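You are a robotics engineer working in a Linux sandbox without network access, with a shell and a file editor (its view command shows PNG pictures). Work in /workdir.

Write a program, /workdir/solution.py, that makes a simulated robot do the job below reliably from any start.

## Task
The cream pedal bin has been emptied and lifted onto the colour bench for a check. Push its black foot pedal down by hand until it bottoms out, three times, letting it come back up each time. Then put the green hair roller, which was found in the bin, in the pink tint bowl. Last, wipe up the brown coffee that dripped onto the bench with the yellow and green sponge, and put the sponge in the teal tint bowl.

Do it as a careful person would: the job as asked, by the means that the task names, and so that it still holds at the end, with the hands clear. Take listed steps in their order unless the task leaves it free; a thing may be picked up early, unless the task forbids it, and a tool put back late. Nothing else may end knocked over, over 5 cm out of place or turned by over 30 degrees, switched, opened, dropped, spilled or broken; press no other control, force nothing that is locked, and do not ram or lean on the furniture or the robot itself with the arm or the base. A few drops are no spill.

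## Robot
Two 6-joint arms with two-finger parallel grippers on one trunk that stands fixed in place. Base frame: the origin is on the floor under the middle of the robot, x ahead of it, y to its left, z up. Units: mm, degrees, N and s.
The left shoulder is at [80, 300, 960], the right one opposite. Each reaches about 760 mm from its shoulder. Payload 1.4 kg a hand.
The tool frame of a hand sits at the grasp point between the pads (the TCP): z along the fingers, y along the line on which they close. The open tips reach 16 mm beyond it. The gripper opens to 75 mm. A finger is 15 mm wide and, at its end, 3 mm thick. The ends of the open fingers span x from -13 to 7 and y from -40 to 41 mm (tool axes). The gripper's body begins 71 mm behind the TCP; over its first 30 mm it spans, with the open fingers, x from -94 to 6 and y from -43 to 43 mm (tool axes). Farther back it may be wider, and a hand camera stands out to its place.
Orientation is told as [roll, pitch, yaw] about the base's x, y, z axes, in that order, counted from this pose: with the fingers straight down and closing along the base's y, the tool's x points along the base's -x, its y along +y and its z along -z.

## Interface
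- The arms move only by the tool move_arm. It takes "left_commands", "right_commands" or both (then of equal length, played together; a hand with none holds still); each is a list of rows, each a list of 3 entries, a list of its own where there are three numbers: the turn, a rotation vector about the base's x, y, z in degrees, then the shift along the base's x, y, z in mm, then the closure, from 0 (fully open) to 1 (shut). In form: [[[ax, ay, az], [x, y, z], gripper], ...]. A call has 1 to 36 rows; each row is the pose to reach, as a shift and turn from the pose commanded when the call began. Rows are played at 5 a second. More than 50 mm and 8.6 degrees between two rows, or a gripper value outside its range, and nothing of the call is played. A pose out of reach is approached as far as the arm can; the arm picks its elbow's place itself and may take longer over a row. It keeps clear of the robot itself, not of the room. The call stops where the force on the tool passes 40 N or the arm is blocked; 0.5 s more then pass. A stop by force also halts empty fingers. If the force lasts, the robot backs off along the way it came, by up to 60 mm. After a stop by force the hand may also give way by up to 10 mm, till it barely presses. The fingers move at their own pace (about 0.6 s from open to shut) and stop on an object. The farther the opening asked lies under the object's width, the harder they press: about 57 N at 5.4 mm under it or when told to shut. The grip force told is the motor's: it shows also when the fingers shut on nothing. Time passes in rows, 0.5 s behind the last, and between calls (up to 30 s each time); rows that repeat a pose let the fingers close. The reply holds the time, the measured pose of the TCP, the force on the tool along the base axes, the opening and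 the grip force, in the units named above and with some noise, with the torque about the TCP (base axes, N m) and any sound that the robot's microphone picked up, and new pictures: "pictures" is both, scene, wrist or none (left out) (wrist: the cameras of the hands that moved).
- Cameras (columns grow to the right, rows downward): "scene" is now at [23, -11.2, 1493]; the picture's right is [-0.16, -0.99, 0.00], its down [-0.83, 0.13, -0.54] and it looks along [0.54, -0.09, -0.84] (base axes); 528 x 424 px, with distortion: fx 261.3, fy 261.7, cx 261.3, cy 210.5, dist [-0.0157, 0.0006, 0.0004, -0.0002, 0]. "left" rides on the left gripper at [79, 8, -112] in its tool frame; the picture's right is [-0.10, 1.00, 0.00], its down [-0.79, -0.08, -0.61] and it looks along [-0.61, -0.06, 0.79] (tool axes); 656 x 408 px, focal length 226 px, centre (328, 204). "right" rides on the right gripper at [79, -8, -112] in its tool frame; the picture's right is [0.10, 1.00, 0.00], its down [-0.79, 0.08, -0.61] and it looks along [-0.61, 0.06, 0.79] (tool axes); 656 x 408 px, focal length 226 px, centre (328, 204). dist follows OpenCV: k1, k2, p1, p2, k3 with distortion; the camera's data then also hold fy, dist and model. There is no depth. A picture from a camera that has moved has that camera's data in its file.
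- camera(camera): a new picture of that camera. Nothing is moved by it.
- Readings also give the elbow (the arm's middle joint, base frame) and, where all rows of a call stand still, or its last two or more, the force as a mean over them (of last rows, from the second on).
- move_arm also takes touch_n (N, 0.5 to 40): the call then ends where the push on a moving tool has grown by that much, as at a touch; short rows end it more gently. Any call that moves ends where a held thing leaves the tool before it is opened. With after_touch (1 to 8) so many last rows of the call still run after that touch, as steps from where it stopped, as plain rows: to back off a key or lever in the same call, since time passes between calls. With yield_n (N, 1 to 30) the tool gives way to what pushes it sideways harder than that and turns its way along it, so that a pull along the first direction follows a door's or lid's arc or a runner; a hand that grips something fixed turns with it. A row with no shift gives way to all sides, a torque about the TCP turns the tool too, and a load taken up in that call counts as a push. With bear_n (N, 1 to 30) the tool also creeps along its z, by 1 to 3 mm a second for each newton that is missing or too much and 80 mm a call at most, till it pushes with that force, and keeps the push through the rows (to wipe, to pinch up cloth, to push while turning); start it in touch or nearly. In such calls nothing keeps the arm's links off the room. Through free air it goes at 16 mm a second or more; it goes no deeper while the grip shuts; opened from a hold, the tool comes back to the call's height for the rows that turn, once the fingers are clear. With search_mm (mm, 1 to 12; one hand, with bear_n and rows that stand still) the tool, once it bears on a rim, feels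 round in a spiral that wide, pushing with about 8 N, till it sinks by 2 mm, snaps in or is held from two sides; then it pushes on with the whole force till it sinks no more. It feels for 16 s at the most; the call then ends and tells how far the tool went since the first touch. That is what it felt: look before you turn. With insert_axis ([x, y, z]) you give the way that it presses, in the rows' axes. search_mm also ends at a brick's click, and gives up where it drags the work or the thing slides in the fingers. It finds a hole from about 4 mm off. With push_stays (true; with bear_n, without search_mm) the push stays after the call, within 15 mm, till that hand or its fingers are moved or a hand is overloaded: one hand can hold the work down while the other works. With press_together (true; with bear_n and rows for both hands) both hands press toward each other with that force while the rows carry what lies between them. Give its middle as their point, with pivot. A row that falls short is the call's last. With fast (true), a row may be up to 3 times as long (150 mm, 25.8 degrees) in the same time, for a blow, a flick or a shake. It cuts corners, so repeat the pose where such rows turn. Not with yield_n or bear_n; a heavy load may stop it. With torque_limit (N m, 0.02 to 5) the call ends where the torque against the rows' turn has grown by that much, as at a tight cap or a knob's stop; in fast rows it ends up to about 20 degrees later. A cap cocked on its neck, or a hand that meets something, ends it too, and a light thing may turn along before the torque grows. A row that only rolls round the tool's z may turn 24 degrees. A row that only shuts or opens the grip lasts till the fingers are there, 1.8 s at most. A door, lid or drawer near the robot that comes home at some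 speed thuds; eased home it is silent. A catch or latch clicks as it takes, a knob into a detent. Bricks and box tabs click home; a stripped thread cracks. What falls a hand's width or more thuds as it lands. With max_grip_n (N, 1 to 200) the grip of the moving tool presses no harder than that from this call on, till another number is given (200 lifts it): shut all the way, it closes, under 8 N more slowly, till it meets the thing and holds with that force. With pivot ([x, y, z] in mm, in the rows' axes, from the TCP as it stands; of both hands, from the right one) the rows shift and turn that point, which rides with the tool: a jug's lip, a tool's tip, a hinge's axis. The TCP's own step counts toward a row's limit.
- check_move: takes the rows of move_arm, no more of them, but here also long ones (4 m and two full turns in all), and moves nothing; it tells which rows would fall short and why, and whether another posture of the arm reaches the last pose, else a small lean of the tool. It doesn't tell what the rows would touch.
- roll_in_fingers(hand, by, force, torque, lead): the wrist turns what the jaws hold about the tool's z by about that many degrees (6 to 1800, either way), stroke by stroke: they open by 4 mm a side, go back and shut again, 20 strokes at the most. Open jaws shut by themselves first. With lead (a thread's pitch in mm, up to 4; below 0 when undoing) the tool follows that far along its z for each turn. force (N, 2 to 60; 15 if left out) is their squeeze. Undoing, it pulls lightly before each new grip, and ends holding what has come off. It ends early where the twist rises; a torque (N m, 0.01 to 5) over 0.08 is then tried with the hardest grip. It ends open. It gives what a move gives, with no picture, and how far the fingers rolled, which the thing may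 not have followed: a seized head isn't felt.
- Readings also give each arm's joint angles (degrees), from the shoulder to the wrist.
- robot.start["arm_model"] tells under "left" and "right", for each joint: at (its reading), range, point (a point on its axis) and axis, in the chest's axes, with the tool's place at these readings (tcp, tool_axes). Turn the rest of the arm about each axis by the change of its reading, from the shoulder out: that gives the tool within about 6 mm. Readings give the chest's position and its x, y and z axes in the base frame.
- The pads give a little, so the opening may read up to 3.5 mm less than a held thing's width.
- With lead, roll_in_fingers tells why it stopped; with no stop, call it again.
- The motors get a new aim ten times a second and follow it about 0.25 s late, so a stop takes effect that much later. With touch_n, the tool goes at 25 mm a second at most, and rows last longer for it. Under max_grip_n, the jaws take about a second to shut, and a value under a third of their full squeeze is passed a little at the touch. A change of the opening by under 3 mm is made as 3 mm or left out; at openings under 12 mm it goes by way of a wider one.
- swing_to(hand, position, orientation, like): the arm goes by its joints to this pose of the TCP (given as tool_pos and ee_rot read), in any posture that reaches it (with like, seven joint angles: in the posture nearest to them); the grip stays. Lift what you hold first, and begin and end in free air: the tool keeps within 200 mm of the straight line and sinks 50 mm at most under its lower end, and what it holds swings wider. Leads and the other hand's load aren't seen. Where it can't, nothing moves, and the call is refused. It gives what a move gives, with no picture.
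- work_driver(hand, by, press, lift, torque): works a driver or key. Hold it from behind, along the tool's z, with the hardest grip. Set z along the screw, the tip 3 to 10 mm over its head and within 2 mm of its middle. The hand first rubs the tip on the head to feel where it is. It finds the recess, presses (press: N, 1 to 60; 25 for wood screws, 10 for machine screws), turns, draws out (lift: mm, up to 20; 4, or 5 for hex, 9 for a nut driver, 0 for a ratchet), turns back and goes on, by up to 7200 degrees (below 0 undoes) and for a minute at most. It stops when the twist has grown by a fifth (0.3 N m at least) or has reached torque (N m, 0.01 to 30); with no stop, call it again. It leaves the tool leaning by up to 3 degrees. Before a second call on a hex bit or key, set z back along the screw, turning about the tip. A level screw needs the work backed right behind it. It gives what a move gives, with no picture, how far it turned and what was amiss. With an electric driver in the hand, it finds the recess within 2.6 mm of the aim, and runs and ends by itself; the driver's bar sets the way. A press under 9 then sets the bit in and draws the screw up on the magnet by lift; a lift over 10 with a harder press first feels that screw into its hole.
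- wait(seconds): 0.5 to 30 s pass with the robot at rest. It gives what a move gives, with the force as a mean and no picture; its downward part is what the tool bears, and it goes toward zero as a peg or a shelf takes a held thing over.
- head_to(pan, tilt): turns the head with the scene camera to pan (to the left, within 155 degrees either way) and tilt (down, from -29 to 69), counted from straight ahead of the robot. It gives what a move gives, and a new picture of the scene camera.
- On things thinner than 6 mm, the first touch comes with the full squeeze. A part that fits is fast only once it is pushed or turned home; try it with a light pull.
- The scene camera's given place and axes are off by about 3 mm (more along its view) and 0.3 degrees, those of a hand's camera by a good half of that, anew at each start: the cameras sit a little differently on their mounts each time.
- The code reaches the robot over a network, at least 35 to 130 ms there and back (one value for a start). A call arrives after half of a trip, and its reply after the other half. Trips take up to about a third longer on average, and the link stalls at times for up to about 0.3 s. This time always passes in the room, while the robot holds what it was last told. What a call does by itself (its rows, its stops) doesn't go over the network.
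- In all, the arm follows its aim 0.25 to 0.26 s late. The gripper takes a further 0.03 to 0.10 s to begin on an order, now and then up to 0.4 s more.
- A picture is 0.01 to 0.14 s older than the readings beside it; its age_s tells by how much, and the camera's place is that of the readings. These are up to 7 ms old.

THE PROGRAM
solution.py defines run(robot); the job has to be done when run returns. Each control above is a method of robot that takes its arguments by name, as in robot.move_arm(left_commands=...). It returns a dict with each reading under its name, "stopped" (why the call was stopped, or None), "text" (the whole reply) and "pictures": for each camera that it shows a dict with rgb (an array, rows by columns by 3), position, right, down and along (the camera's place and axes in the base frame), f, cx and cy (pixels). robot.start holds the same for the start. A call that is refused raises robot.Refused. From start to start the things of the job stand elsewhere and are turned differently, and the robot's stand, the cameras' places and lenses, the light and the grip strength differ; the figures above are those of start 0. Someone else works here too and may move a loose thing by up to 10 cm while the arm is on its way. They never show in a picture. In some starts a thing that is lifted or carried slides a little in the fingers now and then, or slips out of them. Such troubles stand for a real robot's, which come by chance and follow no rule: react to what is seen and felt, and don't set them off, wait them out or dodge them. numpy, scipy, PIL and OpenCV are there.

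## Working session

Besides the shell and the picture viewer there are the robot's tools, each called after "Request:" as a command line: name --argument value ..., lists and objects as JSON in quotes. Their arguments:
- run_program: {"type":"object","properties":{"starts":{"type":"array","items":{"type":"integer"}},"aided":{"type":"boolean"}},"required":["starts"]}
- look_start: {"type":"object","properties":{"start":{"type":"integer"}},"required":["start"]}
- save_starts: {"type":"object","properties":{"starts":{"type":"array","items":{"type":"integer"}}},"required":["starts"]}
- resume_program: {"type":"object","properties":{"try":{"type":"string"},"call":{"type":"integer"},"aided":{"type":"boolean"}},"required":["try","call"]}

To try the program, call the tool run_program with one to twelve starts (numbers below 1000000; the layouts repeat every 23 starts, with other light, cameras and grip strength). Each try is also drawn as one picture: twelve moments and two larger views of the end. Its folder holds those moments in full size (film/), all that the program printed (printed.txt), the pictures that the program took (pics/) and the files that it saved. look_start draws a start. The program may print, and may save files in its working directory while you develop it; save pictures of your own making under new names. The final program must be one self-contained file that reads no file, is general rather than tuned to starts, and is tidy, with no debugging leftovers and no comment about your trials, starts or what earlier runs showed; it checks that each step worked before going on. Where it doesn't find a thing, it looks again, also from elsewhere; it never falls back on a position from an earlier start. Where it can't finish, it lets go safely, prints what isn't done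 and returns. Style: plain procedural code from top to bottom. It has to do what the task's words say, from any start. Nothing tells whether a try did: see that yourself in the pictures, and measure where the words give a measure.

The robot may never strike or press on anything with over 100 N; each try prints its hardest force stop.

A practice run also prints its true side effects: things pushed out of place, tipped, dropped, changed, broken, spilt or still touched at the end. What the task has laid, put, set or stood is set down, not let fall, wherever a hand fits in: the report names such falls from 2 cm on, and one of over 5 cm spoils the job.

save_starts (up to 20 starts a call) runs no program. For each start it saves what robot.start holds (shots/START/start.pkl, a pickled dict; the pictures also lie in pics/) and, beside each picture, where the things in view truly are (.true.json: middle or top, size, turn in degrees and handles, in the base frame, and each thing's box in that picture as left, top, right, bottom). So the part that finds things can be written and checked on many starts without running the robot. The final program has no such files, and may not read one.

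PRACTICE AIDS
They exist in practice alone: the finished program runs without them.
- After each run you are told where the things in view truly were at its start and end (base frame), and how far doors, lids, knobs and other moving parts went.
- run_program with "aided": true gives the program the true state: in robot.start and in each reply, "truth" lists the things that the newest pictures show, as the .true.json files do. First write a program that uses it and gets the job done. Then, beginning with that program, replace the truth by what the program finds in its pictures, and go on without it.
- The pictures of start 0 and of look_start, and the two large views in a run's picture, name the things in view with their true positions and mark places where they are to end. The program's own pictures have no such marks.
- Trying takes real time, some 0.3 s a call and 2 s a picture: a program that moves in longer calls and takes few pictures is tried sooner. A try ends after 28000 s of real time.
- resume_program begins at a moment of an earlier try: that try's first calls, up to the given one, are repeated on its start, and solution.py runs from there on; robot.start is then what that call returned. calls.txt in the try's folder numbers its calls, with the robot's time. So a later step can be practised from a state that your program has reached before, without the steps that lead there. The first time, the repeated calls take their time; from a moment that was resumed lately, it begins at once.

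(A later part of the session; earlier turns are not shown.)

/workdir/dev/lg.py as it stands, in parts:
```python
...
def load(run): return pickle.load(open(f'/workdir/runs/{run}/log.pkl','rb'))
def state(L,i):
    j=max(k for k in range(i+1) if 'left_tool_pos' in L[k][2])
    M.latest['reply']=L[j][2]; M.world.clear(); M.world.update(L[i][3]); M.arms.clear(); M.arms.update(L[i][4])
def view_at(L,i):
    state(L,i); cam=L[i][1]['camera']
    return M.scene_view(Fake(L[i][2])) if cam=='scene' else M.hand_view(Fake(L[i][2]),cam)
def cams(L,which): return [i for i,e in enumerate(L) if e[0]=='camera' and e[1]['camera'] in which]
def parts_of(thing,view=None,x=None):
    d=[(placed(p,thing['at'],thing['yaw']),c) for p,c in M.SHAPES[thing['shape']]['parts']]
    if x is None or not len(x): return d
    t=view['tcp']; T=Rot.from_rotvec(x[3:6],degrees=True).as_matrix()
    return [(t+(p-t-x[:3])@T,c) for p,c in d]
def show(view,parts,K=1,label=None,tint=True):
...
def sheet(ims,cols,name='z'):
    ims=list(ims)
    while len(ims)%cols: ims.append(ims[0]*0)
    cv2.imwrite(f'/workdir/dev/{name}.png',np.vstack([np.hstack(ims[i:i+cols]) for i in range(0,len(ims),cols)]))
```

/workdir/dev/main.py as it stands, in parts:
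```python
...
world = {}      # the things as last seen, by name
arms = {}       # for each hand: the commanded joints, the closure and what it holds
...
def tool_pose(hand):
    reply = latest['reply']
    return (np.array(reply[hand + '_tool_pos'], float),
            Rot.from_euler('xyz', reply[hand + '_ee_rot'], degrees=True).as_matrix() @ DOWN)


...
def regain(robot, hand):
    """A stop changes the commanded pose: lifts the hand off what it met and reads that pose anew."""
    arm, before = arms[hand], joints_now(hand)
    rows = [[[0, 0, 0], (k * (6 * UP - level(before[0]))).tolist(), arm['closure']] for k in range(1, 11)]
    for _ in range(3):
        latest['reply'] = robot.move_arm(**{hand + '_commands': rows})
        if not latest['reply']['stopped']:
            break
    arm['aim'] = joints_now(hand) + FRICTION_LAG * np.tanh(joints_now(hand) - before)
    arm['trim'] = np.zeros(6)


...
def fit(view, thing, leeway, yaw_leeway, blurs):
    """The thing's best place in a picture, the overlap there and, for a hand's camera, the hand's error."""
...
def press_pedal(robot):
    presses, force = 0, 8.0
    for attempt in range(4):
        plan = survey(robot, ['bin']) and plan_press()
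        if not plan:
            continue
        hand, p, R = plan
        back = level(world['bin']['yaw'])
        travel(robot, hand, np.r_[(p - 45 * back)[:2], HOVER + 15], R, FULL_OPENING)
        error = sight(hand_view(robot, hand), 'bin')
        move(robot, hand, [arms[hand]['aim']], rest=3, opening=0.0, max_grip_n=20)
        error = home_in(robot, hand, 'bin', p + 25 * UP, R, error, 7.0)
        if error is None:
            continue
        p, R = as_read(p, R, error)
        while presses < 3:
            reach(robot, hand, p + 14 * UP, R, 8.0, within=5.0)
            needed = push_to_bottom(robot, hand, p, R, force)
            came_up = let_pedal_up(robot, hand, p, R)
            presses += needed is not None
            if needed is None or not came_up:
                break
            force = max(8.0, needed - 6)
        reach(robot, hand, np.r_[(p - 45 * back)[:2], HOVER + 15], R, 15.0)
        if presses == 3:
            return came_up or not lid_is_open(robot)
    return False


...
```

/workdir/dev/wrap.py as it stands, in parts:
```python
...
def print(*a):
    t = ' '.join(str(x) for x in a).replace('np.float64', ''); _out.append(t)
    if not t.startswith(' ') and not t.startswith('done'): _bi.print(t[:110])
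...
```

Request:
run_program --starts '[17,19,5,10,14,20]' --aided true

```text
start 17: the program ran to its end; ended at 249 s after 124 calls; force stops 0; side effects: none; picture: runs/009_start17/film.png
truly, at the start (base frame, mm): pedal middle [611.0, -29.0, 899.0], turned to -0.0 degrees (shut 0.0, open 6.0); hair roller middle [585.0, -150.0, 887.0], turned 59.0 degrees; tint bowl middle [573.0, -286.0, 888.0], turned -171.0 degrees; sponge middle [532.0, 77.0, 876.0]; tint bowl middle [739.0, 189.0, 888.0], turned -179.0 degrees; tint brush middle [565.0, 506.0, 863.0], turned 0.0 degrees; tint brush middle [565.0, 576.0, 863.0], turned 0.0 degrees; middle right top colour drawer middle [647.0, -418.0, 660.0], slid to 0.0 (shut 0.0, open 352.0); kitchen scale tare button middle [724.0, 481.0, 879.0], slid to -0.0 (shut 0.0, open 2.0); tint bowl middle [772.0, 358.0, 888.0], turned -90.0 degrees; hair tress middle [844.0, -322.0, 863.0], its own corners [[715.0, -279.0, 863.0], [713.0, -354.0, 863.0], [973.0, -359.0, 863.0], [974.0, -284.0, 863.0]], 100% lying open
truly, at the end (base frame, mm): pedal middle [611.0, -29.0, 899.0], turned to -0.0 degrees (shut 0.0, open 6.0); hair roller middle [594.0, -281.0, 891.0], turned 86.0 degrees; tint bowl middle [573.0, -286.0, 888.0], turned -171.0 degrees; sponge middle [759.0, 188.0, 898.0]; tint bowl middle [737.0, 187.0, 888.0], turned -178.0 degrees; tint brush middle [565.0, 506.0, 863.0], turned 0.0 degrees; tint brush middle [565.0, 576.0, 863.0], turned 0.0 degrees
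truly, parts that move: pedal turns from 0 (shut) to 6 (open) degrees: -0 at the start, -0 to 6.5 on the way, -0 at the end; middle right top colour drawer slides from 0 (shut) to 352 (open) mm: 0 at the start, 0 to 0 on the way, 0 at the end; kitchen scale tare button slides from 0 (shut) to 2 (open) mm: -0 at the start, -0 to -0 on the way, -0 at the end; pedal bin lid turns from 0 (shut) to 94 (open) degrees: -0 at the start, -0 to 35.5 on the way, -0 at the end; 30 vol developer pump slides from 0 (shut) to 13 (open) mm: -0 at the start, -0 to -0 on the way, -0 at the end; middle left colour door turns from 0 (shut) to 100 (open) degrees: 0 at the start, 0 to 0 on the way, 0 at the end; wringer crank turns from 0 (shut) to 360 (open) degrees: 0 at the start, 0 to 0 on the way, 0 at the end; 20 vol developer pump slides from 0 (shut) to 13 (open) mm: -0 at the start, -0 to -0 on the way, -0 at the end

start 19: the program ran to its end; ended at 240 s after 118 calls; force stops 0; side effects: none; picture: runs/009_start19/film.png
truly, at the start (base frame, mm): pedal middle [511.0, 54.0, 899.0], turned to -0.0 degrees (shut 0.0, open 6.0); hair roller middle [469.0, 4.0, 887.0], turned 165.0 degrees; tint bowl middle [515.0, -229.0, 888.0], turned -4.0 degrees; sponge middle [421.0, 234.0, 876.0]; tint bowl middle [672.0, 261.0, 888.0], turned -90.0 degrees; middle right top colour drawer middle [547.0, -368.0, 660.0], slid to 0.0 (shut 0.0, open 352.0); tint brush middle [465.0, 589.0, 863.0], turned 0.0 degrees; tint bowl middle [672.0, 441.0, 888.0], turned -90.0 degrees; tint brush middle [465.0, 659.0, 863.0], turned 0.0 degrees; kitchen scale tare button middle [624.0, 564.0, 879.0], slid to -0.0 (shut 0.0, open 2.0); pedal bin middle [661.0, 54.0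, 1032.0], turned -90.0 degrees; hair tress middle [744.0, -272.0, 863.0], its own corners [[615.0, -229.0, 863.0], [613.0, -304.0, 863.0], [873.0, -309.0, 863.0], [874.0, -234.0, 863.0]], 100% lying open; middle left colour door middle [388.0, 227.0, 458.0], turned to 0.0 degrees (shut 0.0, open 100.0); hair tress middle [744.0, -372.0, 863.0], its own corners [[615.0, -329.0, 863.0], [613.0, -404.0, 863.0], [873.0, -409.0, 863.0], [874.0, -334.0, 864.0]], 100% lying open
truly, at the end (base frame, mm): pedal middle [513.0, 52.0, 899.0], turned to -0.0 degrees (shut 0.0, open 6.0); hair roller middle [507.0, -226.0, 891.0], turned 135.0 degrees; tint bowl middle [516.0, -229.0, 888.0], turned -4.0 degrees; sponge middle [675.0, 277.0, 897.0]; tint bowl middle [674.0, 260.0, 888.0], turned -91.0 degrees; tint brush middle [465.0, 589.0, 863.0], turned 0.0 degrees; tint brush middle [465.0, 659.0, 863.0], turned 0.0 degrees; colour cream tube middle [496.0, 790.0, 869.0], turned -90.0 degrees; paddle brush middle [420.0, -826.0, 874.0], turned -93.0 degrees; colour cream tube middle [496.0, 845.0, 869.0], turned -90.0 degrees
truly, parts that move: pedal turns from 0 (shut) to 6 (open) degrees: -0 at the start, -0 to 6.5 on the way, -0 at the end; middle right top colour drawer slides from 0 (shut) to 352 (open) mm: 0 at the start, 0 to 0 on the way, 0 at the end; kitchen scale tare button slides from 0 (shut) to 2 (open) mm: -0 at the start, -0 to -0 on the way, -0 at the end; middle left colour door turns from 0 (shut) to 100 (open) degrees: 0 at the start, 0 to 0 on the way, 0 at the end; pedal bin lid turns from 0 (shut) to 94 (open) degrees: -0 at the start, -0 to 17.8 on the way, -0 at the end; foil feed button slides from 0 (shut) to 3 (open) mm: -0 at the start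, -0 to -0 on the way, -0 at the end; wringer crank turns from 0 (shut) to 360 (open) degrees: 0 at the start, 0 to 0 on the way, 0 at the end; 20 vol developer pump slides from 0 (shut) to 13 (open) mm: -0 at the start, -0 to -0 on the way, -0 at the end

start 5: the program ran to its end; ended at 249 s after 121 calls; force stops 0; side effects: none; picture: runs/009_start5/film.png
truly, at the start (base frame, mm): pedal middle [494.0, -155.0, 899.0], turned to -0.0 degrees (shut 0.0, open 6.0); hair roller middle [449.0, -200.0, 887.0], turned 58.0 degrees; tint bowl middle [500.0, -523.0, 888.0], turned -33.0 degrees; sponge middle [453.0, -44.0, 876.0]; tint bowl middle [695.0, 58.0, 888.0], turned -175.0 degrees; tint brush middle [448.0, 380.0, 863.0], turned 0.0 degrees; tint brush middle [448.0, 450.0, 863.0], turned 0.0 degrees; kitchen scale tare button middle [607.0, 355.0, 879.0], slid to -0.0 (shut 0.0, open 2.0); tint bowl middle [655.0, 232.0, 888.0], turned -90.0 degrees; pedal bin middle [644.0, -155.0, 1032.0], turned -90.0 degrees; colour cream tube middle [496.0, 590.0, 869.0], turned -90.0 degrees; kitchen scale middle [693.0, 410.0, 869.0], turned -90.0 degrees; tube cap middle [560.0, 590.0, 874.0], turned -90.0 degrees; hair tress middle [744.0, -372.0, 863.0], its own corners [[615.0, -329.0, 863.0], [613.0, -404.0, 864.0], [872.0, -409.0, 863.0], [874.0, -334.0, 863.0]], 100% lying open; middle right top colour drawer middle [547.0, -568.0, 660.0], slid to 0.0 (shut 0.0, open 352.0); hair tress middle [744.0, -472.0, 863.0], its own corners [[615.0, -429.0, 863.0], [613.0, -504.0, 863.0], [873.0, -509.0, 863.0], [874.0, -434.0, 863.0]], 100% lying open
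truly, at the end (base frame, mm): pedal middle [494.0, -155.0, 899.0], turned to -0.0 degrees (shut 0.0, open 6.0); hair roller middle [492.0, -514.0, 891.0], turned -2.0 degrees; tint bowl middle [500.0, -523.0, 888.0], turned -33.0 degrees; sponge middle [716.0, 56.0, 899.0]; tint bowl middle [694.0, 57.0, 888.0], turned -174.0 degrees; tint brush middle [448.0, 450.0, 863.0], turned 0.0 degrees; colour cream tube middle [496.0, 590.0, 869.0], turned -90.0 degrees; tint brush middle [448.0, 380.0, 863.0], turned 0.0 degrees; colour cream tube middle [496.0, 645.0, 869.0], turned -90.0 degrees; colour cream tube middle [496.0, 700.0, 869.0], turned -90.0 degrees; tube cap middle [560.0, 590.0, 874.0], turned -90.0 degrees; tube cap middle [560.0, 645.0, 874.0], turned -90.0 degrees; tube cap middle [560.0, 700.0, 874.0], turned -90.0 degrees
truly, parts that move: pedal turns from 0 (shut) to 6 (open) degrees: -0 at the start, -0 to 6.5 on the way, -0 at the end; kitchen scale tare button slides from 0 (shut) to 2 (open) mm: -0 at the start, -0 to -0 on the way, -0 at the end; middle right top colour drawer slides from 0 (shut) to 352 (open) mm: 0 at the start, 0 to 0 on the way, 0 at the end; wringer crank turns from 0 (shut) to 360 (open) degrees: 0 at the start, 0 to 0 on the way, 0 at the end; pedal bin lid turns from 0 (shut) to 94 (open) degrees: -0 at the start, -0 to 23.9 on the way, -0 at the end; 30 vol developer pump slides from 0 (shut) to 13 (open) mm: -0 at the start, -0 to -0 on the way, -0 at the end; middle left colour door turns from 0 (shut) to 100 (open) degrees: 0 at the start, 0 to 0 on the way, 0 at the end; 20 vol developer pump slides from 0 (shut) to 13 (open) mm: -0 at the start, -0 to -0 on the way, -0 at the end

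start 10: the program ran to its end; ended at 533 s after 296 calls; force stops 0; side effects: tintbowl was pushed out of place; picture: runs/009_start10/film.png
truly, at the start (base frame, mm): pedal middle [590.0, -55.0, 899.0], turned to -0.0 degrees (shut 0.0, open 6.0); hair roller middle [561.0, -137.0, 887.0], turned -100.0 degrees; tint bowl middle [543.0, -480.0, 888.0], turned -127.0 degrees; sponge middle [527.0, 30.0, 876.0]; tint bowl middle [750.0, 152.0, 888.0], turned -90.0 degrees; tint brush middle [543.0, 480.0, 863.0], turned 0.0 degrees; tint brush middle [543.0, 550.0, 863.0], turned 0.0 degrees; kitchen scale tare button middle [702.0, 455.0, 879.0], slid to -0.0 (shut 0.0, open 2.0); tint bowl middle [750.0, 332.0, 888.0], turned -90.0 degrees; middle right top colour drawer middle [647.0, -468.0, 660.0], slid to 0.0 (shut 0.0, open 352.0); pedal bin middle [740.0, -55.0, 1032.0], turned -90.0 degrees; kitchen scale middle [788.0, 510.0, 869.0], turned -90.0 degrees; hair tress middle [844.0, -272.0, 863.0], its own corners [[715.0, -229.0, 863.0], [713.0, -304.0, 864.0], [972.0, -309.0, 863.0], [974.0, -234.0, 863.0]], 100% lying open
truly, at the end (base frame, mm): pedal middle [590.0, -55.0, 899.0], turned to -0.0 degrees (shut 0.0, open 6.0); hair roller middle [562.0, -467.0, 891.0], turned -164.0 degrees; tint bowl middle [543.0, -481.0, 888.0], turned -127.0 degrees; sponge middle [529.0, 85.0, 876.0]; tint bowl middle [804.0, 142.0, 888.0], turned -65.0 degrees; tint brush middle [543.0, 550.0, 863.0], turned 0.0 degrees; tint brush middle [543.0, 480.0, 863.0], turned 0.0 degrees; colour cream tube middle [596.0, 690.0, 869.0], turned -90.0 degrees
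truly, parts that move: pedal turns from 0 (shut) to 6 (open) degrees: -0 at the start, -0 to 6.5 on the way, -0 at the end; kitchen scale tare button slides from 0 (shut) to 2 (open) mm: -0 at the start, -0 to -0 on the way, -0 at the end; middle right top colour drawer slides from 0 (shut) to 352 (open) mm: 0 at the start, 0 to 0 on the way, 0 at the end; pedal bin lid turns from 0 (shut) to 94 (open) degrees: -0 at the start, -0 to 38.7 on the way, -0 at the end; foil feed button slides from 0 (shut) to 3 (open) mm: -0 at the start, -0 to -0 on the way, -0 at the end; flat iron arm turns from 9 (shut) to 0 (open) degrees: 9 at the start, 9 to 9 on the way, 9 at the end; middle left colour door turns from 0 (shut) to 100 (open) degrees: 0 at the start, 0 to 0 on the way, 0 at the end; 30 vol developer pump slides from 0 (shut) to 13 (open) mm: -0 at the start, -0 to -0 on the way, -0 at the end
NOT DONE: put the sponge in the teal bowl

start 14: the program ran to its end; ended at 230 s after 113 calls; force stops 0; side effects: none; picture: runs/009_start14/film.png
truly, at the start (base frame, mm): pedal middle [538.0, 45.0, 899.0], turned to -0.0 degrees (shut 0.0, open 6.0); hair roller middle [506.0, -22.0, 887.0], turned 122.0 degrees; tint bowl middle [550.0, -274.0, 888.0], turned -131.0 degrees; sponge middle [489.0, 133.0, 876.0]; tint bowl middle [699.0, 252.0, 888.0], turned -90.0 degrees; tint brush middle [492.0, 580.0, 863.0], turned 0.0 degrees; middle right top colour drawer middle [597.0, -368.0, 660.0], slid to 0.0 (shut 0.0, open 352.0); tint bowl middle [699.0, 432.0, 888.0], turned -90.0 degrees; kitchen scale tare button middle [651.0, 555.0, 879.0], slid to -0.0 (shut 0.0, open 2.0); tint brush middle [492.0, 650.0, 863.0], turned 0.0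 degrees; pedal bin middle [688.0, 45.0, 1032.0], turned -90.0 degrees; hair tress middle [794.0, -272.0, 863.0], its own corners [[665.0, -229.0, 863.0], [663.0, -304.0, 863.0], [923.0, -309.0, 863.0], [924.0, -234.0, 863.0]], 100% lying open; hair tress middle [794.0, -372.0, 863.0], its own corners [[665.0, -329.0, 863.0], [663.0, -404.0, 863.0], [923.0, -409.0, 863.0], [924.0, -334.0, 864.0]], 100% lying open; hair tress middle [794.0, -172.0, 863.0], its own corners [[665.0, -129.0, 863.0], [663.0, -204.0, 864.0], [922.0, -209.0, 863.0], [924.0, -134.0, 863.0]], 100% lying open; middle left colour door middle [438.0, 227.0, 458.0], turned to 0.0 degrees (shut 0.0, open 100.0)
truly, at the end (base frame, mm): pedal middle [538.0, 45.0, 899.0], turned to -0.0 degrees (shut 0.0, open 6.0); hair roller middle [567.0, -264.0, 891.0], turned 74.0 degrees; tint bowl middle [550.0, -274.0, 888.0], turned -131.0 degrees; sponge middle [689.0, 270.0, 897.0]; tint bowl middle [691.0, 253.0, 888.0], turned -79.0 degrees; tint brush middle [492.0, 580.0, 863.0], turned 0.0 degrees; tint brush middle [492.0, 650.0, 863.0], turned 0.0 degrees; paddle brush middle [470.0, -826.0, 874.0], turned -93.0 degrees; colour cream tube middle [546.0, 790.0, 869.0], turned -90.0 degrees
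truly, parts that move: pedal turns from 0 (shut) to 6 (open) degrees: -0 at the start, -0 to 6.5 on the way, -0 at the end; middle right top colour drawer slides from 0 (shut) to 352 (open) mm: 0 at the start, 0 to 0 on the way, 0 at the end; kitchen scale tare button slides from 0 (shut) to 2 (open) mm: -0 at the start, -0 to -0 on the way, -0 at the end; middle left colour door turns from 0 (shut) to 100 (open) degrees: 0 at the start, 0 to 0 on the way, 0 at the end; pedal bin lid turns from 0 (shut) to 94 (open) degrees: -0 at the start, -0 to 38.3 on the way, -0 at the end; 30 vol developer pump slides from 0 (shut) to 13 (open) mm: -0 at the start, -0 to -0 on the way, -0 at the end; foil feed button slides from 0 (shut) to 3 (open) mm: -0 at the start, -0 to -0 on the way, -0 at the end; flat iron arm turns from 9 (shut) to 0 (open) degrees: 9 at the start, 9 to 9 on the way, 9 at the end

start 20: the program ran to its end; ended at 231 s after 116 calls; force stops 0; side effects: none; picture: runs/009_start20/film.png
truly, at the start (base frame, mm): pedal middle [539.0, -5.0, 899.0], turned to -0.0 degrees (shut 0.0, open 6.0); hair roller middle [490.0, -99.0, 887.0], turned 103.0 degrees; tint bowl middle [515.0, -245.0, 888.0], turned 179.0 degrees; sponge middle [504.0, 132.0, 876.0]; tint bowl middle [733.0, 212.0, 888.0], turned -176.0 degrees; tint brush middle [492.0, 530.0, 863.0], turned 0.0 degrees; tint bowl middle [699.0, 382.0, 888.0], turned -90.0 degrees; tint brush middle [492.0, 600.0, 863.0], turned 0.0 degrees; kitchen scale tare button middle [651.0, 505.0, 879.0], slid to -0.0 (shut 0.0, open 2.0); middle right top colour drawer middle [597.0, -418.0, 660.0], slid to 0.0 (shut 0.0, open 352.0); pedal bin middle [689.0, -5.0, 1032.0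], turned -90.0 degrees; kitchen scale middle [737.0, 560.0, 869.0], turned -90.0 degrees; middle left colour door middle [438.0, 177.0, 458.0], turned to 0.0 degrees (shut 0.0, open 100.0)
truly, at the end (base frame, mm): pedal middle [539.0, -5.0, 899.0], turned to -0.0 degrees (shut 0.0, open 6.0); hair roller middle [535.0, -244.0, 891.0], turned 79.0 degrees; tint bowl middle [515.0, -245.0, 888.0], turned 179.0 degrees; sponge middle [768.0, 231.0, 898.0]; tint bowl middle [747.0, 228.0, 888.0], turned -169.0 degrees; tint brush middle [492.0, 530.0, 863.0], turned 0.0 degrees; tint brush middle [492.0, 600.0, 863.0], turned 0.0 degrees; colour cream tube middle [546.0, 740.0, 869.0], turned -90.0 degrees
truly, parts that move: pedal turns from 0 (shut) to 6 (open) degrees: -0 at the start, -0 to 6.5 on the way, -0 at the end; kitchen scale tare button slides from 0 (shut) to 2 (open) mm: -0 at the start, -0 to -0 on the way, -0 at the end; middle right top colour drawer slides from 0 (shut) to 352 (open) mm: 0 at the start, 0 to 0 on the way, 0 at the end; middle left colour door turns from 0 (shut) to 100 (open) degrees: 0 at the start, 0 to 0 on the way, 0 at the end; pedal bin lid turns from 0 (shut) to 94 (open) degrees: -0 at the start, -0 to 33.7 on the way, -0 at the end; 30 vol developer pump slides from 0 (shut) to 13 (open) mm: -0 at the start, -0 to -0 on the way, -0 at the end; foil feed button slides from 0 (shut) to 3 (open) mm: -0 at the start, -0 to -0 on the way, -0 at the end; 20 vol developer pump slides from 0 (shut) to 13 (open) mm: -0 at the start, -0 to -0 on the way, -0 at the end
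```

```bash
cd /workdir; sed -n '/lies_in roller/,$p' runs/009_start10/dev.txt | cut -c1-130 | head -120
```

```text
   lies_in roller 1.0 1401.392446213717
   grip plan None
   grip plan {'score': (-0.11479153750267601), 'gap': (12.275986103538644), 'hand': 'right', 'p': array([533.15465047,  46.0537881
   sight sponge overlap 0.96 error [ 3.1  1.5 -7.5 -0.7 -0.2  0.7] dyaw -0.2
   sight sponge overlap 0.96 error [ 4.5  0.2 -6.5 -0.8  0.2  1.1] dyaw -0.0
   sight sponge overlap 0.95 error [ 2.8  2.8 -5.4 -0.9  0.1  1.1] dyaw -0.5
   miss [2.3 2.8 3.3]
   sight sponge overlap 0.95 error [ 3.1  2.6 -5.7 -0.9 -0.2  0.9] dyaw -0.4
   miss [-0.1  0.1  0.4]
      T 101 187.2 sponge [529, 32, 878] None
      T 102 189.8 sponge [535, 29, 938] None
      T 103 193.1 sponge [484, -109, 925] None
      T 104 195.2 sponge [488, -109, 885] None
      T 105 196.6 sponge [490, -105, 880] None
      T 106 198.6 sponge [492, -120, 877] None
      T 107 201.7 sponge [490, -125, 876] None
   grip plan {'score': (14.14422740170218), 'gap': (22.337700413564058), 'hand': 'left', 'p': array([ 488.32922103, -123.7226575 ,
   sight sponge overlap 0.95 error [  5.6  15.  -20.9   5.    0.6   0.4] dyaw 0.2
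   sight sponge overlap 0.95 error [  5.8  15.4 -21.4   5.2   1.   -0.2] dyaw 0.0
   sight sponge overlap 0.90 error [  4.4  22.8 -13.9   2.5  -7.    3.4] dyaw -1.2
   miss [-5.8  4.5  6.2]
      T 118 221.2 sponge [489, -126, 876] None
   sight sponge overlap 0.94 error [  3.6  18.2 -19.1   4.7   1.    1.3] dyaw -0.3
   miss [ 1.5 -2.1 -4.6]
      T 121 228.8 sponge [487, -131, 878] None
      T 122 231.1 sponge [473, -140, 944] None
   wipe plan (0, 18, (76.0), (102.0))
      T 123 237.1 sponge [587, 280, 906] None
      T 124 238.7 sponge [592, 280, 879] None
      T 125 240.8 sponge [592, 280, 877] None
   wipe height 11.601922054284387
      T 126 248.6 sponge [567, 209, 876] None
      T 127 256.2 sponge [594, 267, 877] None
      T 128 258.5 sponge [600, 281, 907] None
   wipe plan (0, 18, (76.0), (102.0))
      T 129 259.7 sponge [586, 280, 893] None
      T 130 261.3 sponge [592, 281, 879] None
      T 131 263.4 sponge [592, 280, 877] None
   wipe height 11.501922054284364
      T 132 271.2 sponge [566, 205, 876] None
      T 133 278.8 sponge [594, 264, 877] None
      T 134 281.0 sponge [600, 282, 908] None
      T 135 283.1 sponge [558, 360, 895] None
   brownness 0.013 1.0
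   bowl plan (0, 24, 0, 31, 25)
      T 137 286.5 sponge [712, 192, 942] None
      T 137 286.5 teal [760, 150, 888] 0
   sight teal bowl overlap 0.94 error [ -1.6  13.4 -23.1   2.1   5.6  -1.4] dyaw 1.1
      T 139 288.5 sponge [754, 159, 951] None
      T 139 288.5 teal [796, 141, 888] 0
   sight teal bowl overlap 0.92 error [-39.7  14.6 -28.3   3.    3.8  -1.9] dyaw 1.2
      T 142 292.9 sponge [607, 129, 930] None
      T 142 292.9 teal [804, 142, 888] 0
      T 143 295.0 sponge [611, 127, 879] None
      T 144 296.4 sponge [613, 127, 877] None
      T 145 298.0 sponge [616, 126, 876] None
   grip plan {'score': (17.001371604958443), 'gap': (31.51627789341469), 'hand': 'left', 'p': array([613.98173155, 128.54827179, 8
   sight sponge overlap 0.95 error [  0.2   8.5 -17.9   2.7   2.2  -0.4] dyaw 0.2
   sight sponge overlap 0.95 error [  0.4  10.5 -16.4   2.7   2.6  -0.3] dyaw 0.4
   sight sponge overlap 0.96 error [  1.   11.4 -16.6   2.6   2.6  -0.5] dyaw 0.3
   sight sponge overlap 0.95 error [  1.   11.7 -16.7   2.7   2.7  -0.6] dyaw 0.1
   sight sponge overlap 0.91 error [-3.  14.5 -7.   0.6 -7.2  2.2] dyaw -0.6
   miss [-5.8  0.4  3.5]
      T 173 331.3 sponge [615, 125, 876] None
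   sight sponge overlap 0.95 error [ -4.8   7.4 -15.7   3.1   3.   -0.1] dyaw 0.1
   miss [ 4.  -2.3 -6.4]
      T 175 337.3 sponge [611, 116, 876] None
      T 176 339.3 sponge [602, 102, 922] None
   bowl plan None
      T 177 342.9 sponge [605, 258, 919] None
      T 178 345.0 sponge [612, 258, 880] None
      T 179 346.4 sponge [614, 258, 878] None
      T 180 348.2 sponge [615, 258, 876] None
   grip plan {'score': (17.986522300949893), 'gap': (34.69515492759179), 'hand': 'left', 'p': array([612.90377861, 260.95224478, 8
   sight sponge overlap 0.95 error [ -0.9   5.  -16.6   1.5   2.3  -1.2] dyaw 0.3
   sight sponge overlap 0.96 error [ -1.    7.7 -15.4   1.6   2.8  -0.9] dyaw 0.5
   sight sponge overlap 0.96 error [ -0.8   7.6 -15.    1.6   2.8  -1.2] dyaw 0.4
   sight sponge overlap 0.96 error [ -0.7   7.2 -15.4   1.6   2.9  -1. ] dyaw 0.6
   sight sponge overlap 0.91 error [-5.1  8.7 -6.2  1.8 -6.1  0.9] dyaw -0.2
   miss [-5.1 -0.3  3.5]
   sight sponge overlap 0.95 error [ -1.2   5.2 -11.4   1.9   2.8  -0.7] dyaw 0.3
   miss [ 3.2 -1.2 -6.2]
      T 204 381.3 sponge [616, 256, 877] None
      T 205 383.4 sponge [612, 255, 929] None
   bowl plan None
      T 206 386.4 sponge [606, 146, 917] None
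      T 207 388.4 sponge [612, 144, 880] None
      T 208 389.8 sponge [614, 144, 878] None
      T 209 391.8 sponge [615, 143, 876] None
   grip plan {'score': (17.999310296131803), 'gap': (34.69515492759178), 'hand': 'left', 'p': array([613.46486293, 146.2001153 , 8
   sight sponge overlap 0.95 error [ -0.    8.9 -17.3   2.6   2.   -0.9] dyaw 0.7
   sight sponge overlap 0.96 error [  0.8  10.9 -16.6   2.5   2.6  -1.4] dyaw 0.6
   sight sponge overlap 0.96 error [  0.7  11.2 -16.5   2.5   2.7  -1.5] dyaw 0.5
   sight sponge overlap 0.96 error [  0.8  11.  -16.5   2.6   2.7  -1.3] dyaw 0.6
   sight sponge overlap 0.91 error [-3.6 15.3 -6.3  1.6 -7.9  1.9] dyaw -0.5
   miss [-6.2  1.5  4.2]
   sight sponge overlap 0.95 error [ -4.6   7.9 -14.6   3.1   2.8  -0.5] dyaw 0.4
   miss [ 3.1 -2.3 -5.9]
      T 236 428.2 sponge [612, 134, 877] None
      T 237 430.5 sponge [603, 121, 923] None
   bowl plan None
      T 238 433.5 sponge [520, 70, 920] None
      T 239 435.5 sponge [525, 67, 880] None
      T 240 436.9 sponge [527, 67, 877] None
      T 241 438.8 sponge [527, 64, 876] None
   grip plan {'score': (17.92594916558227), 'gap': (34.69515492759179), 'hand': 'left', 'p': array([524.09065189,  66.46695638, 88
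   sight sponge overlap 0.95 error [  1.6  11.  -18.3   3.4   2.1  -0.8] dyaw 0.5
   sight sponge overlap 0.96 error [  2.1  13.6 -18.    3.5   2.5  -1. ] dyaw 0.6
   sight sponge overlap 0.90 error [ 0.3 20.  -7.7  0.4 -7.2  2.7] dyaw -0.8
   miss [-4.1  4.1  4.4]
   sight sponge overlap 0.95 error [  2.2  13.7 -13.7   3.2   2.5  -1.2] dyaw 0.5
   miss [ 3. -2. -6.]
      T 257 467.7 sponge [525, 57, 877] None
      T 258 469.9 sponge [522, 53, 934] None
   bowl plan None
      T 259 473.0 sponge [590, 181, 917] None
      T 260 475.1 sponge [595, 181, 880] None
      T 261 476.6 sponge [597, 181, 877] None
      T 262 478.4 sponge [599, 181, 876] None
   grip plan {'score': (17.959145885010905), 'gap': (34.69515492759179), 'hand': 'left', 'p': array([595.89221004, 184.35140262, 8
```

```bash
cd /workdir && for s in 14 20 5 17; do echo == $s; tac runs/009_start$s/dev.txt | sed '/bowl plan/q' | tac | cut -c1-130 | grep -v "^done"; done
```

```text
== 14
   bowl plan (0, 9, 0, 32, 18)
      T 103 216.1 sponge [655, 279, 965] None
   sight teal bowl overlap 0.92 error [ 0.5 12.7 -4.1 -4.2 -3.5 -1.3] dyaw 1.0
      T 105 217.8 sponge [701, 265, 955] None
   sight teal bowl overlap 0.96 error [ 3.1 10.4  0.5 -3.8 -1.8 -3. ] dyaw 1.4
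      T 107 219.4 sponge [701, 268, 912] None
      T 108 221.0 sponge [699, 268, 896] None
      T 109 222.8 sponge [689, 270, 897] None
      T 109 222.8 teal [691, 253, 888] 0
   lies_in sponge 1.0 4376.999876962597
 cpu 9
== 20
   bowl plan (0, 27, 0, 30, 21)
      T 104 213.3 sponge [717, 228, 962] None
   sight teal bowl overlap 0.96 error [-0.4 -2.8  6.1  5.6 -1.3  0.5] dyaw -1.1
      T 106 215.0 sponge [761, 222, 936] None
      T 106 215.0 teal [735, 212, 888] 0
   sight teal bowl overlap 0.94 error [-3.6 -4.2  5.   4.9 -2.4  1.3] dyaw 0.4
      T 108 216.8 sponge [768, 224, 914] None
      T 108 216.8 teal [742, 212, 888] 0
      T 109 217.6 sponge [767, 224, 905] None
      T 109 217.6 teal [745, 217, 888] 0
      T 110 219.3 sponge [768, 225, 896] None
      T 110 219.3 teal [746, 223, 888] 0
      T 111 221.3 sponge [769, 234, 898] None
      T 111 221.3 teal [747, 228, 888] 0
      T 112 223.9 sponge [768, 231, 898] None
   lies_in sponge 1.0 5573.607416038853
 cpu 9
== 5
   bowl plan (0, 30, 0, 33, 25)
      T 110 230.1 sponge [687, 82, 955] None
      T 110 230.1 teal [662, 230, 888] 0
      T 111 None teal [695, 58, 888] 0
      T 111 None teal [662, 230, 888] 0
   sight teal bowl overlap 0.93 error [ 19.5   7.4 -14.1  -5.2   3.7   4.6] dyaw -1.9
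      T 112 231.8 sponge [711, 57, 960] None
      T 112 231.8 teal [695, 58, 888] 0
      T 112 231.8 teal [662, 230, 888] 0
      T 113 None sponge [711, 57, 961] None
      T 113 None teal [695, 58, 888] 0
      T 113 None teal [662, 230, 888] 0
   sight teal bowl overlap 0.95 error [16.3  7.8 -6.8 -1.4  2.7 -2.7] dyaw 1.3
      T 114 234.0 sponge [718, 55, 920] None
      T 114 234.0 teal [695, 58, 888] 0
      T 114 234.0 teal [662, 230, 888] 0
      T 115 235.9 sponge [717, 55, 908] None
      T 115 235.9 teal [695, 58, 888] 0
      T 115 235.9 teal [662, 230, 888] 0
      T 116 238.3 sponge [716, 56, 899] None
      T 116 238.3 teal [694, 57, 888] 0
      T 116 238.3 teal [662, 230, 888] 0
      T 117 241.0 teal [694, 57, 888] 0
      T 117 241.0 teal [662, 230, 888] 0
      T 118 242.0 teal [694, 57, 888] 0
      T 118 242.0 teal [662, 230, 888] 0
      T 119 242.8 teal [694, 57, 888] 0
      T 119 242.8 teal [662, 230, 888] 0
      T 120 248.5 teal [694, 57, 888] 0
   lies_in sponge 1.0 6127.836369181905
 cpu 10
== 17
   bowl plan (0, 27, 0, 30, 16)
      T 113 232.6 sponge [712, 196, 953] None
   sight teal bowl overlap 0.91 error [ 0.  -1.4 -7.2  2.7  1.5  2.1] dyaw -0.9
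      T 115 234.3 sponge [756, 180, 955] None
   sight teal bowl overlap 0.97 error [ 1.  -5.4 -6.   0.8  1.6  1.3] dyaw -1.0
      T 117 236.2 sponge [758, 185, 922] None
      T 118 238.0 sponge [759, 186, 903] None
      T 119 239.8 sponge [760, 188, 898] None
      T 119 239.8 teal [737, 187, 888] 0
      T 120 241.9 sponge [759, 188, 898] None
   lies_in sponge 1.0 5867.024068554573
 cpu 9
```

```bash
cd /workdir && export OMP_NUM_THREADS=1 && python3 - <<'E'
import sys; sys.path.insert(0,'dev')
from lg import *
ims=[]
for run,idx in(('009_start20',(-2,-1)),('009_start14',(-1,)),('009_start10',None)):
    L=load(run)
    for i in ([cams(L,['left'])[k] for k in idx] if idx else [138]):
        v=view_at(L,i); th,o,x=fit(v,world['teal bowl'],1.5,2,[12,5,1.5]); h=arms['left']['held']; p,R=tool_pose('left')
        ims.append(show(v,parts_of(th,v,x)+[(p+h['points']@R.T,'x')],label=f'{run} {i}'))
        T=[t for t in L[i][2]['truth'] if t['name']=='sponge'][0]
        print(run,i,h['middle'],world['teal bowl'],x,p,T)
sheet(ims,2)
E
```

```text
009_start20 105 [ 8.5  0.  12.6] {'shape': 'teal bowl', 'at': array([757.3, 213.1]), 'yaw': np.float64(185.53382995680792)} [-0.4 -2.8  6.1  5.6 -1.3  0.5] [704.3 219.9 984.4] {'name': 'sponge', 'centre': [717.0, 228.0, 962.0], 'corners': [[687.0, 267.0, 939.0], [670.0, 204.0, 946.0], [744.0, 187.0, 987.0], [765.0, 249.0, 979.0]], 'top_z': 1006.0}
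009_start20 107 [ 8.5  0.  12.6] {'shape': 'teal bowl', 'at': array([757.3, 213.1]), 'yaw': np.float64(185.53382995680792)} [-3.6 -4.2  5.   4.9 -2.4  1.3] [749.  218.1 960.2] {'name': 'sponge', 'centre': [761.0, 222.0, 936.0], 'corners': [[731.0, 263.0, 915.0], [713.0, 200.0, 924.0], [788.0, 181.0, 959.0], [810.0, 242.0, 950.0]], 'top_z': 979.0}
009_start14 106 [-7.6  0.  20.5] {'shape': 'teal bowl', 'at': array([705.3, 273.9]), 'yaw': np.float64(269.51380966490456)} [ 3.1 10.4  0.5 -3.8 -1.8 -3. ] [684.  262.2 965.5] {'name': 'sponge', 'centre': [701.0, 265.0, 955.0], 'corners': [[742.0, 299.0, 948.0], [664.0, 297.0, 944.0], [660.0, 239.0, 946.0], [745.0, 234.0, 946.0]], 'top_z': 976.0}
009_start10 138 [3.5 0.  1.3] {'shape': 'teal bowl', 'at': array([748.7, 173.7]), 'yaw': np.float64(269.54237149739635)} [ -1.6  13.4 -23.1   2.1   5.6  -1.4] [702.5 187.7 970.1] {'name': 'sponge', 'centre': [712.0, 192.0, 942.0], 'corners': [[674.0, 229.0, 932.0], [663.0, 172.0, 932.0], [744.0, 152.0, 951.0], [756.0, 215.0, 953.0]], 'top_z': 979.0}
```

View /workdir/dev/z.png

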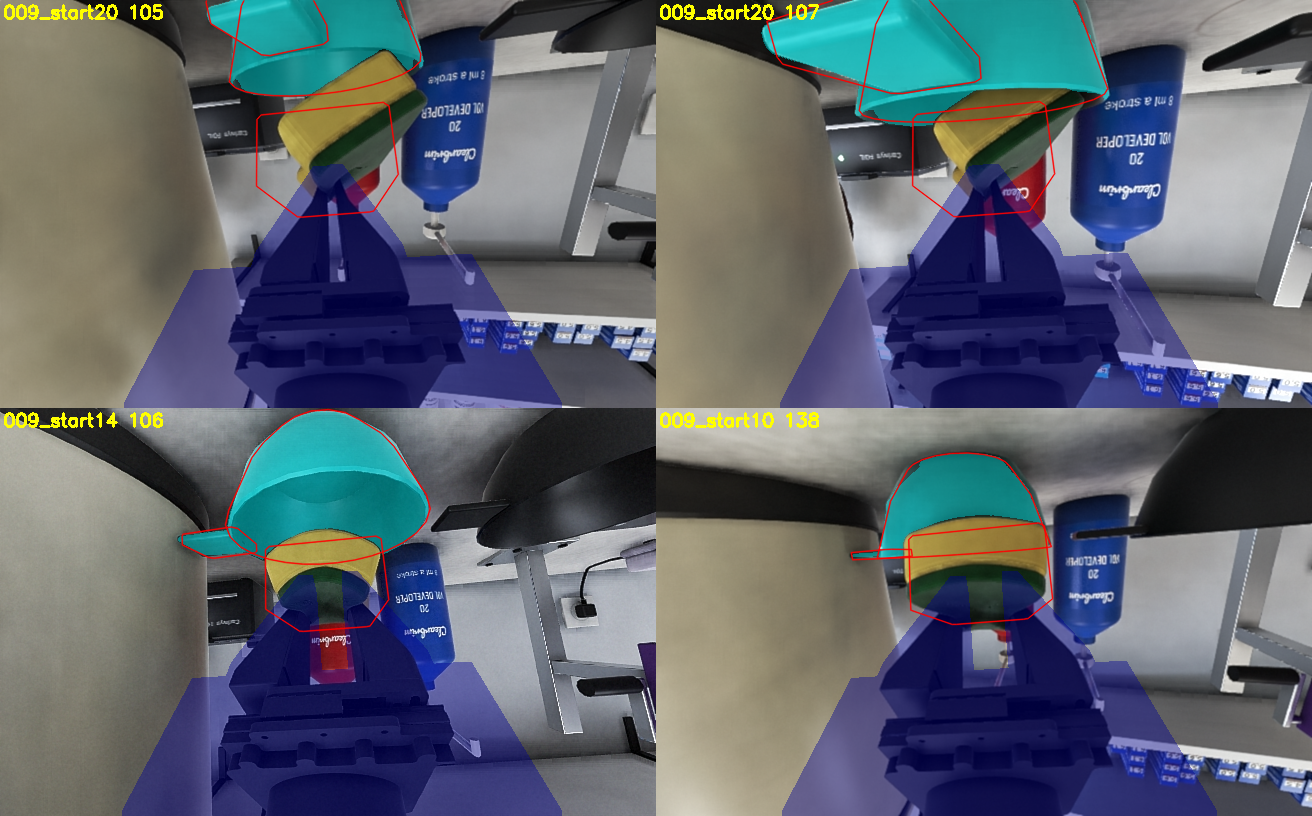

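```bash
cd /workdir && export OMP_NUM_THREADS=1 && cat > dev/held.py <<'E'
import sys; sys.path.insert(0,'/workdir/dev')
from lg import *
for run in sys.argv[1:]:
    L=load(run); o=[]; started=False
    for i,(n,k,r,W,A) in enumerate(L):
        if n!='move_arm': continue
        h='left' if 'left_commands' in k else 'right'
        if 'max_grip_n' in k and i>30: o.append(f'\n  {h} grip'); started=True
        elif not A[h]['held']: continue
        state(L,i); p,R=tool_pose(h); name='hair roller' if (A[h]['held'] or {'name':'roller' if h=='right' else 'sponge'})['name']=='roller' else 'sponge'
        T=[t for t in r.get('truth') or [] if t['name']==name]
        o.append(f"{i}:{r[h+'_opening']:.0f}/{r[h+'_grasp_force']:.0f}"+(str(((np.array(T[0]['centre'])-p)@R).round().astype(int)).replace('  ',' ').replace('[ ','[') if T else ''))
        if len(o)>45: break
    print(run,' '.join(o))
E
python3 dev/held.py 009_start20 009_start14 009_start10 009_start5 009_start17 009_start19; grep -B6 -A8 -m2 "miss" runs/009_start20/dev.txt | tail -22 | cut -c1-250
```

```text
009_start20 
  right grip 67:38/10[-7 5 1] 68:38/10[-7 3 1] 69:38/10[-4 1 -1] 71:38/10[-4 1 0] 73:38/10[-4 2 0] 74:38/10[-5 2 -1] 75:62/0[-4 1 0] 
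  left grip 88:25/11[10 5 13] 89:12/5[20 16 27] 90:6/16[17 12 21] 91:6/16[15 13 16] 92:6/16[9 14 14] 93:6/16[6 21 9] 94:6/16[8 11 11] 95:6/16[18 14 21] 96:6/16[18 14 20] 97:6/16[14 15 15] 98:6/15[9 15 12] 99:6/15[5 22 9] 100:6/15[8 11 11] 101:6/16[18 12 21] 102:6/16[19 13 19] 104:6/15[16 11 19] 106:6/16[17 8 20] 108:6/15[12 11 19] 109:6/16[15 9 20] 110:6/15[12 10 18] 111:75/0[11 17 16]
009_start14 
  right grip 66:38/9[6 -4 13] 67:38/10[6 -4 14] 68:38/9[5 0 13] 70:38/9[5 1 12] 72:38/9[5 -2 13] 73:38/9[4 -2 12] 74:62/0[4 -2 13] 
  left grip 87:28/13[-6 0 17] 88:26/15[-4 -1 19] 89:26/14[-6 -1 19] 90:26/15[-6 -1 18] 91:26/15[-9 0 16] 92:26/16[-10  5 15] 93:26/16[-11 -4 14] 94:26/14[-5 0 18] 95:26/14[-6 0 19] 96:26/15[-7 1 18] 97:26/15[-9 0 16] 98:26/16[-10  5 16] 99:26/16[-11 -4 15] 100:26/14[-6 -1 19] 101:26/14[-7 -2 19] 103:26/14[-4 3 19] 105:26/14[-4 2 20] 107:26/14[-5 2 20] 108:26/15[-4 2 20] 109:75/0[3 4 10]
009_start10 
  right grip 78:40/17[0 -2 10] 79:40/16[1 -2 12] 80:40/16[2 3 12] 82:40/16[2 3 11] 84:40/16[1 2 12] 85:40/16[2 2 11] 86:62/0[0 3 14] 
  right grip 101:27/11[336 -319 -220] 102:16/8[30 -6 12] 103:6/18[30 -13 13] 104:6/17[27 -15  9] 105:6/17[24 -16  4] 106:75/0[25 -38  7] 
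  left grip 121:32/10[21 16 12] 122:32/11[31 2 12] 123:32/10[15 0 14] 124:32/11[15 -1 12] 125:32/12[11 -1 9] 126:31/12[11 10 9] 127:31/12[10 -5 9] 128:31/11[16 0 16] 129:31/12[16 0 15] 130:31/13[14 0 12] 131:31/12[11 -1 9] 132:31/12[11 11 9] 133:31/12[10 -5 9] 134:31/11[17 0 15] 135:31/12[16 -5 15] 137:31/12[24 7 16] 139:31/12[30 -2 13] 142:31/11[18 8 14] 143:31/11[17 9 12] 144:31/12[15 9 9] 145:75/0[17 9 14] 
  left grip 175:34/11[19 2 7] 176:33/11[24 -3 12] 177:33/12[18 1 14] 178:33/11[15 1 11] 179:33/12[12 1 8] 180:75/0[12 2 9] 
  left grip 204:35/11[11 1 8]
009_start5 
  right grip 71:39/16[-4 2 0] 72:39/16[-4 2 1] 73:39/16[-4 -3 0] 75:39/15[-3 -3 0] 77:39/16[-3 -6 0] 78:39/15[-4 -5 0] 79:62/0[-3 -2 1] 
  left grip 92:28/14[10 1 8] 93:33/10[11 1 11] 94:27/14[7 -1 15] 95:27/14[6 0 14] 96:27/15[4 1 12] 97:27/15[3 8 10] 98:27/16[2 -4 10] 99:27/16[2 -4 10] 100:27/14[7 2 14] 101:27/14[7 1 14] 102:27/14[7 0 14] 103:27/15[4 1 12] 104:27/15[3 8 11] 105:27/16[1 -3 10] 106:27/16[1 -3 10] 107:27/14[7 1 15] 108:27/14[6 -1 15] 110:27/14[11 3 15] 112:27/14[12 2 15] 114:27/14[12 3 16] 115:27/14[11 1 16] 116:75/0[21 2 18]
009_start17 
  right grip 70:40/8[-2 -1 8] 71:40/8[-1 -1 9] 72:40/8[-2 1 7] 74:40/8[-3 2 8] 76:40/7[-2 1 8] 77:40/8[-2 1 8] 78:62/0[3 2 13] 
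  left grip 95:26/14[2 0 7] 96:25/14[5 0 11] 97:25/15[9 -5 15] 98:25/14[8 -6 13] 99:25/15[6 -5 11] 100:25/15[3 3 8] 101:25/15[5 -10 12] 102:25/15[4 -11 12] 103:25/15[9 -4 14] 104:25/14[9 -5 15] 105:25/15[9 -5 15] 106:25/15[6 -5 11] 107:25/15[4 3 8] 108:25/16[4 -10 12] 109:25/16[5 -10 12] 110:25/15[9 -5 15] 111:25/14[11 -6 13] 113:25/14[13 -2 15] 115:25/14[14 -7 16] 117:25/14[14 -7 15] 118:25/14[12 -6 15] 119:75/0[16 -4 17]
009_start19 
  right grip 70:35/9[8 -7 12] 71:35/10[9 -6 13] 72:35/10[7 -1 13] 74:35/9[7 -2 13] 76:35/10[8 -1 13] 77:35/9[7 -2 13] 78:62/0[4 -1 15] 
  left grip 91:30/11[5 -1 6] 92:28/11[8 -2 9] 93:28/11[7 1 9] 94:28/11[6 0 9] 95:28/12[4 0 7] 96:28/12[3 3 6] 97:28/12[3 -4 6] 98:28/12[8 1 10] 99:28/11[7 0 9] 100:28/11[6 0 9] 101:28/12[4 1 7] 102:28/12[3 3 6] 103:28/12[3 -4 6] 104:28/11[7 0 10] 105:28/11[7 1 10] 107:28/11[8 1 9] 109:28/11[9 1 9] 111:28/12[9 0 9] 112:28/12[9 0 10] 113:75/0[8 -1 7]
   push 23.0 travel 36.7 [-11.   5. -43.] [-3.9, 1.3, 22.4]  [6.5]
      call 51 89.1 ['heard: thud']
   grip plan {'score': (18.0), 'gap': (22.44181855012353), 'hand': 'right', 'p': array([ 493.78566113, -101.32949355,  893.        ]), 'heading': (24.607416563142905), 'tilt': 30, 'slide': 0, 'lean': 0}
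   sight roller overlap 0.94 error [13.3  7.9  2.2 -3.7 -1.1 -0.2] dyaw 0.1
   sight roller overlap 0.95 error [12.9  8.5  2.5 -4.3 -0.6 -1.1] dyaw 0.5
   sight roller overlap 0.93 error [ 6.4  5.7  8.  -3.6 -2.9 -1.7] dyaw 0.7
   miss [-7.5  0.4  5.9]
   sight roller overlap 0.93 error [ 7.   5.6  7.  -4.4 -1.8 -2.2] dyaw 1.0
   miss [-1.1  0.6 -1.5]
      T 67 119.8 hair roller [490, -98, 888] 0
      T 68 121.7 hair roller [490, -98, 958] 1
   bowl plan (0, 0, 0, 52, 72)
      T 69 124.4 hair roller [494, -249, 978] 1
   sight pink bowl overlap 0.93 error [ 0.4 -1.5  9.  -2.4 -5.   2.1] dyaw -1.0
      T 71 126.1 hair roller [537, -244, 961] 4
   sight pink bowl overlap 0.98 error [ 3.4 -1.1  7.7 -3.4 -1.9  1.5] dyaw -0.6
      T 73 128.0 hair roller [537, -242, 912] 1
```

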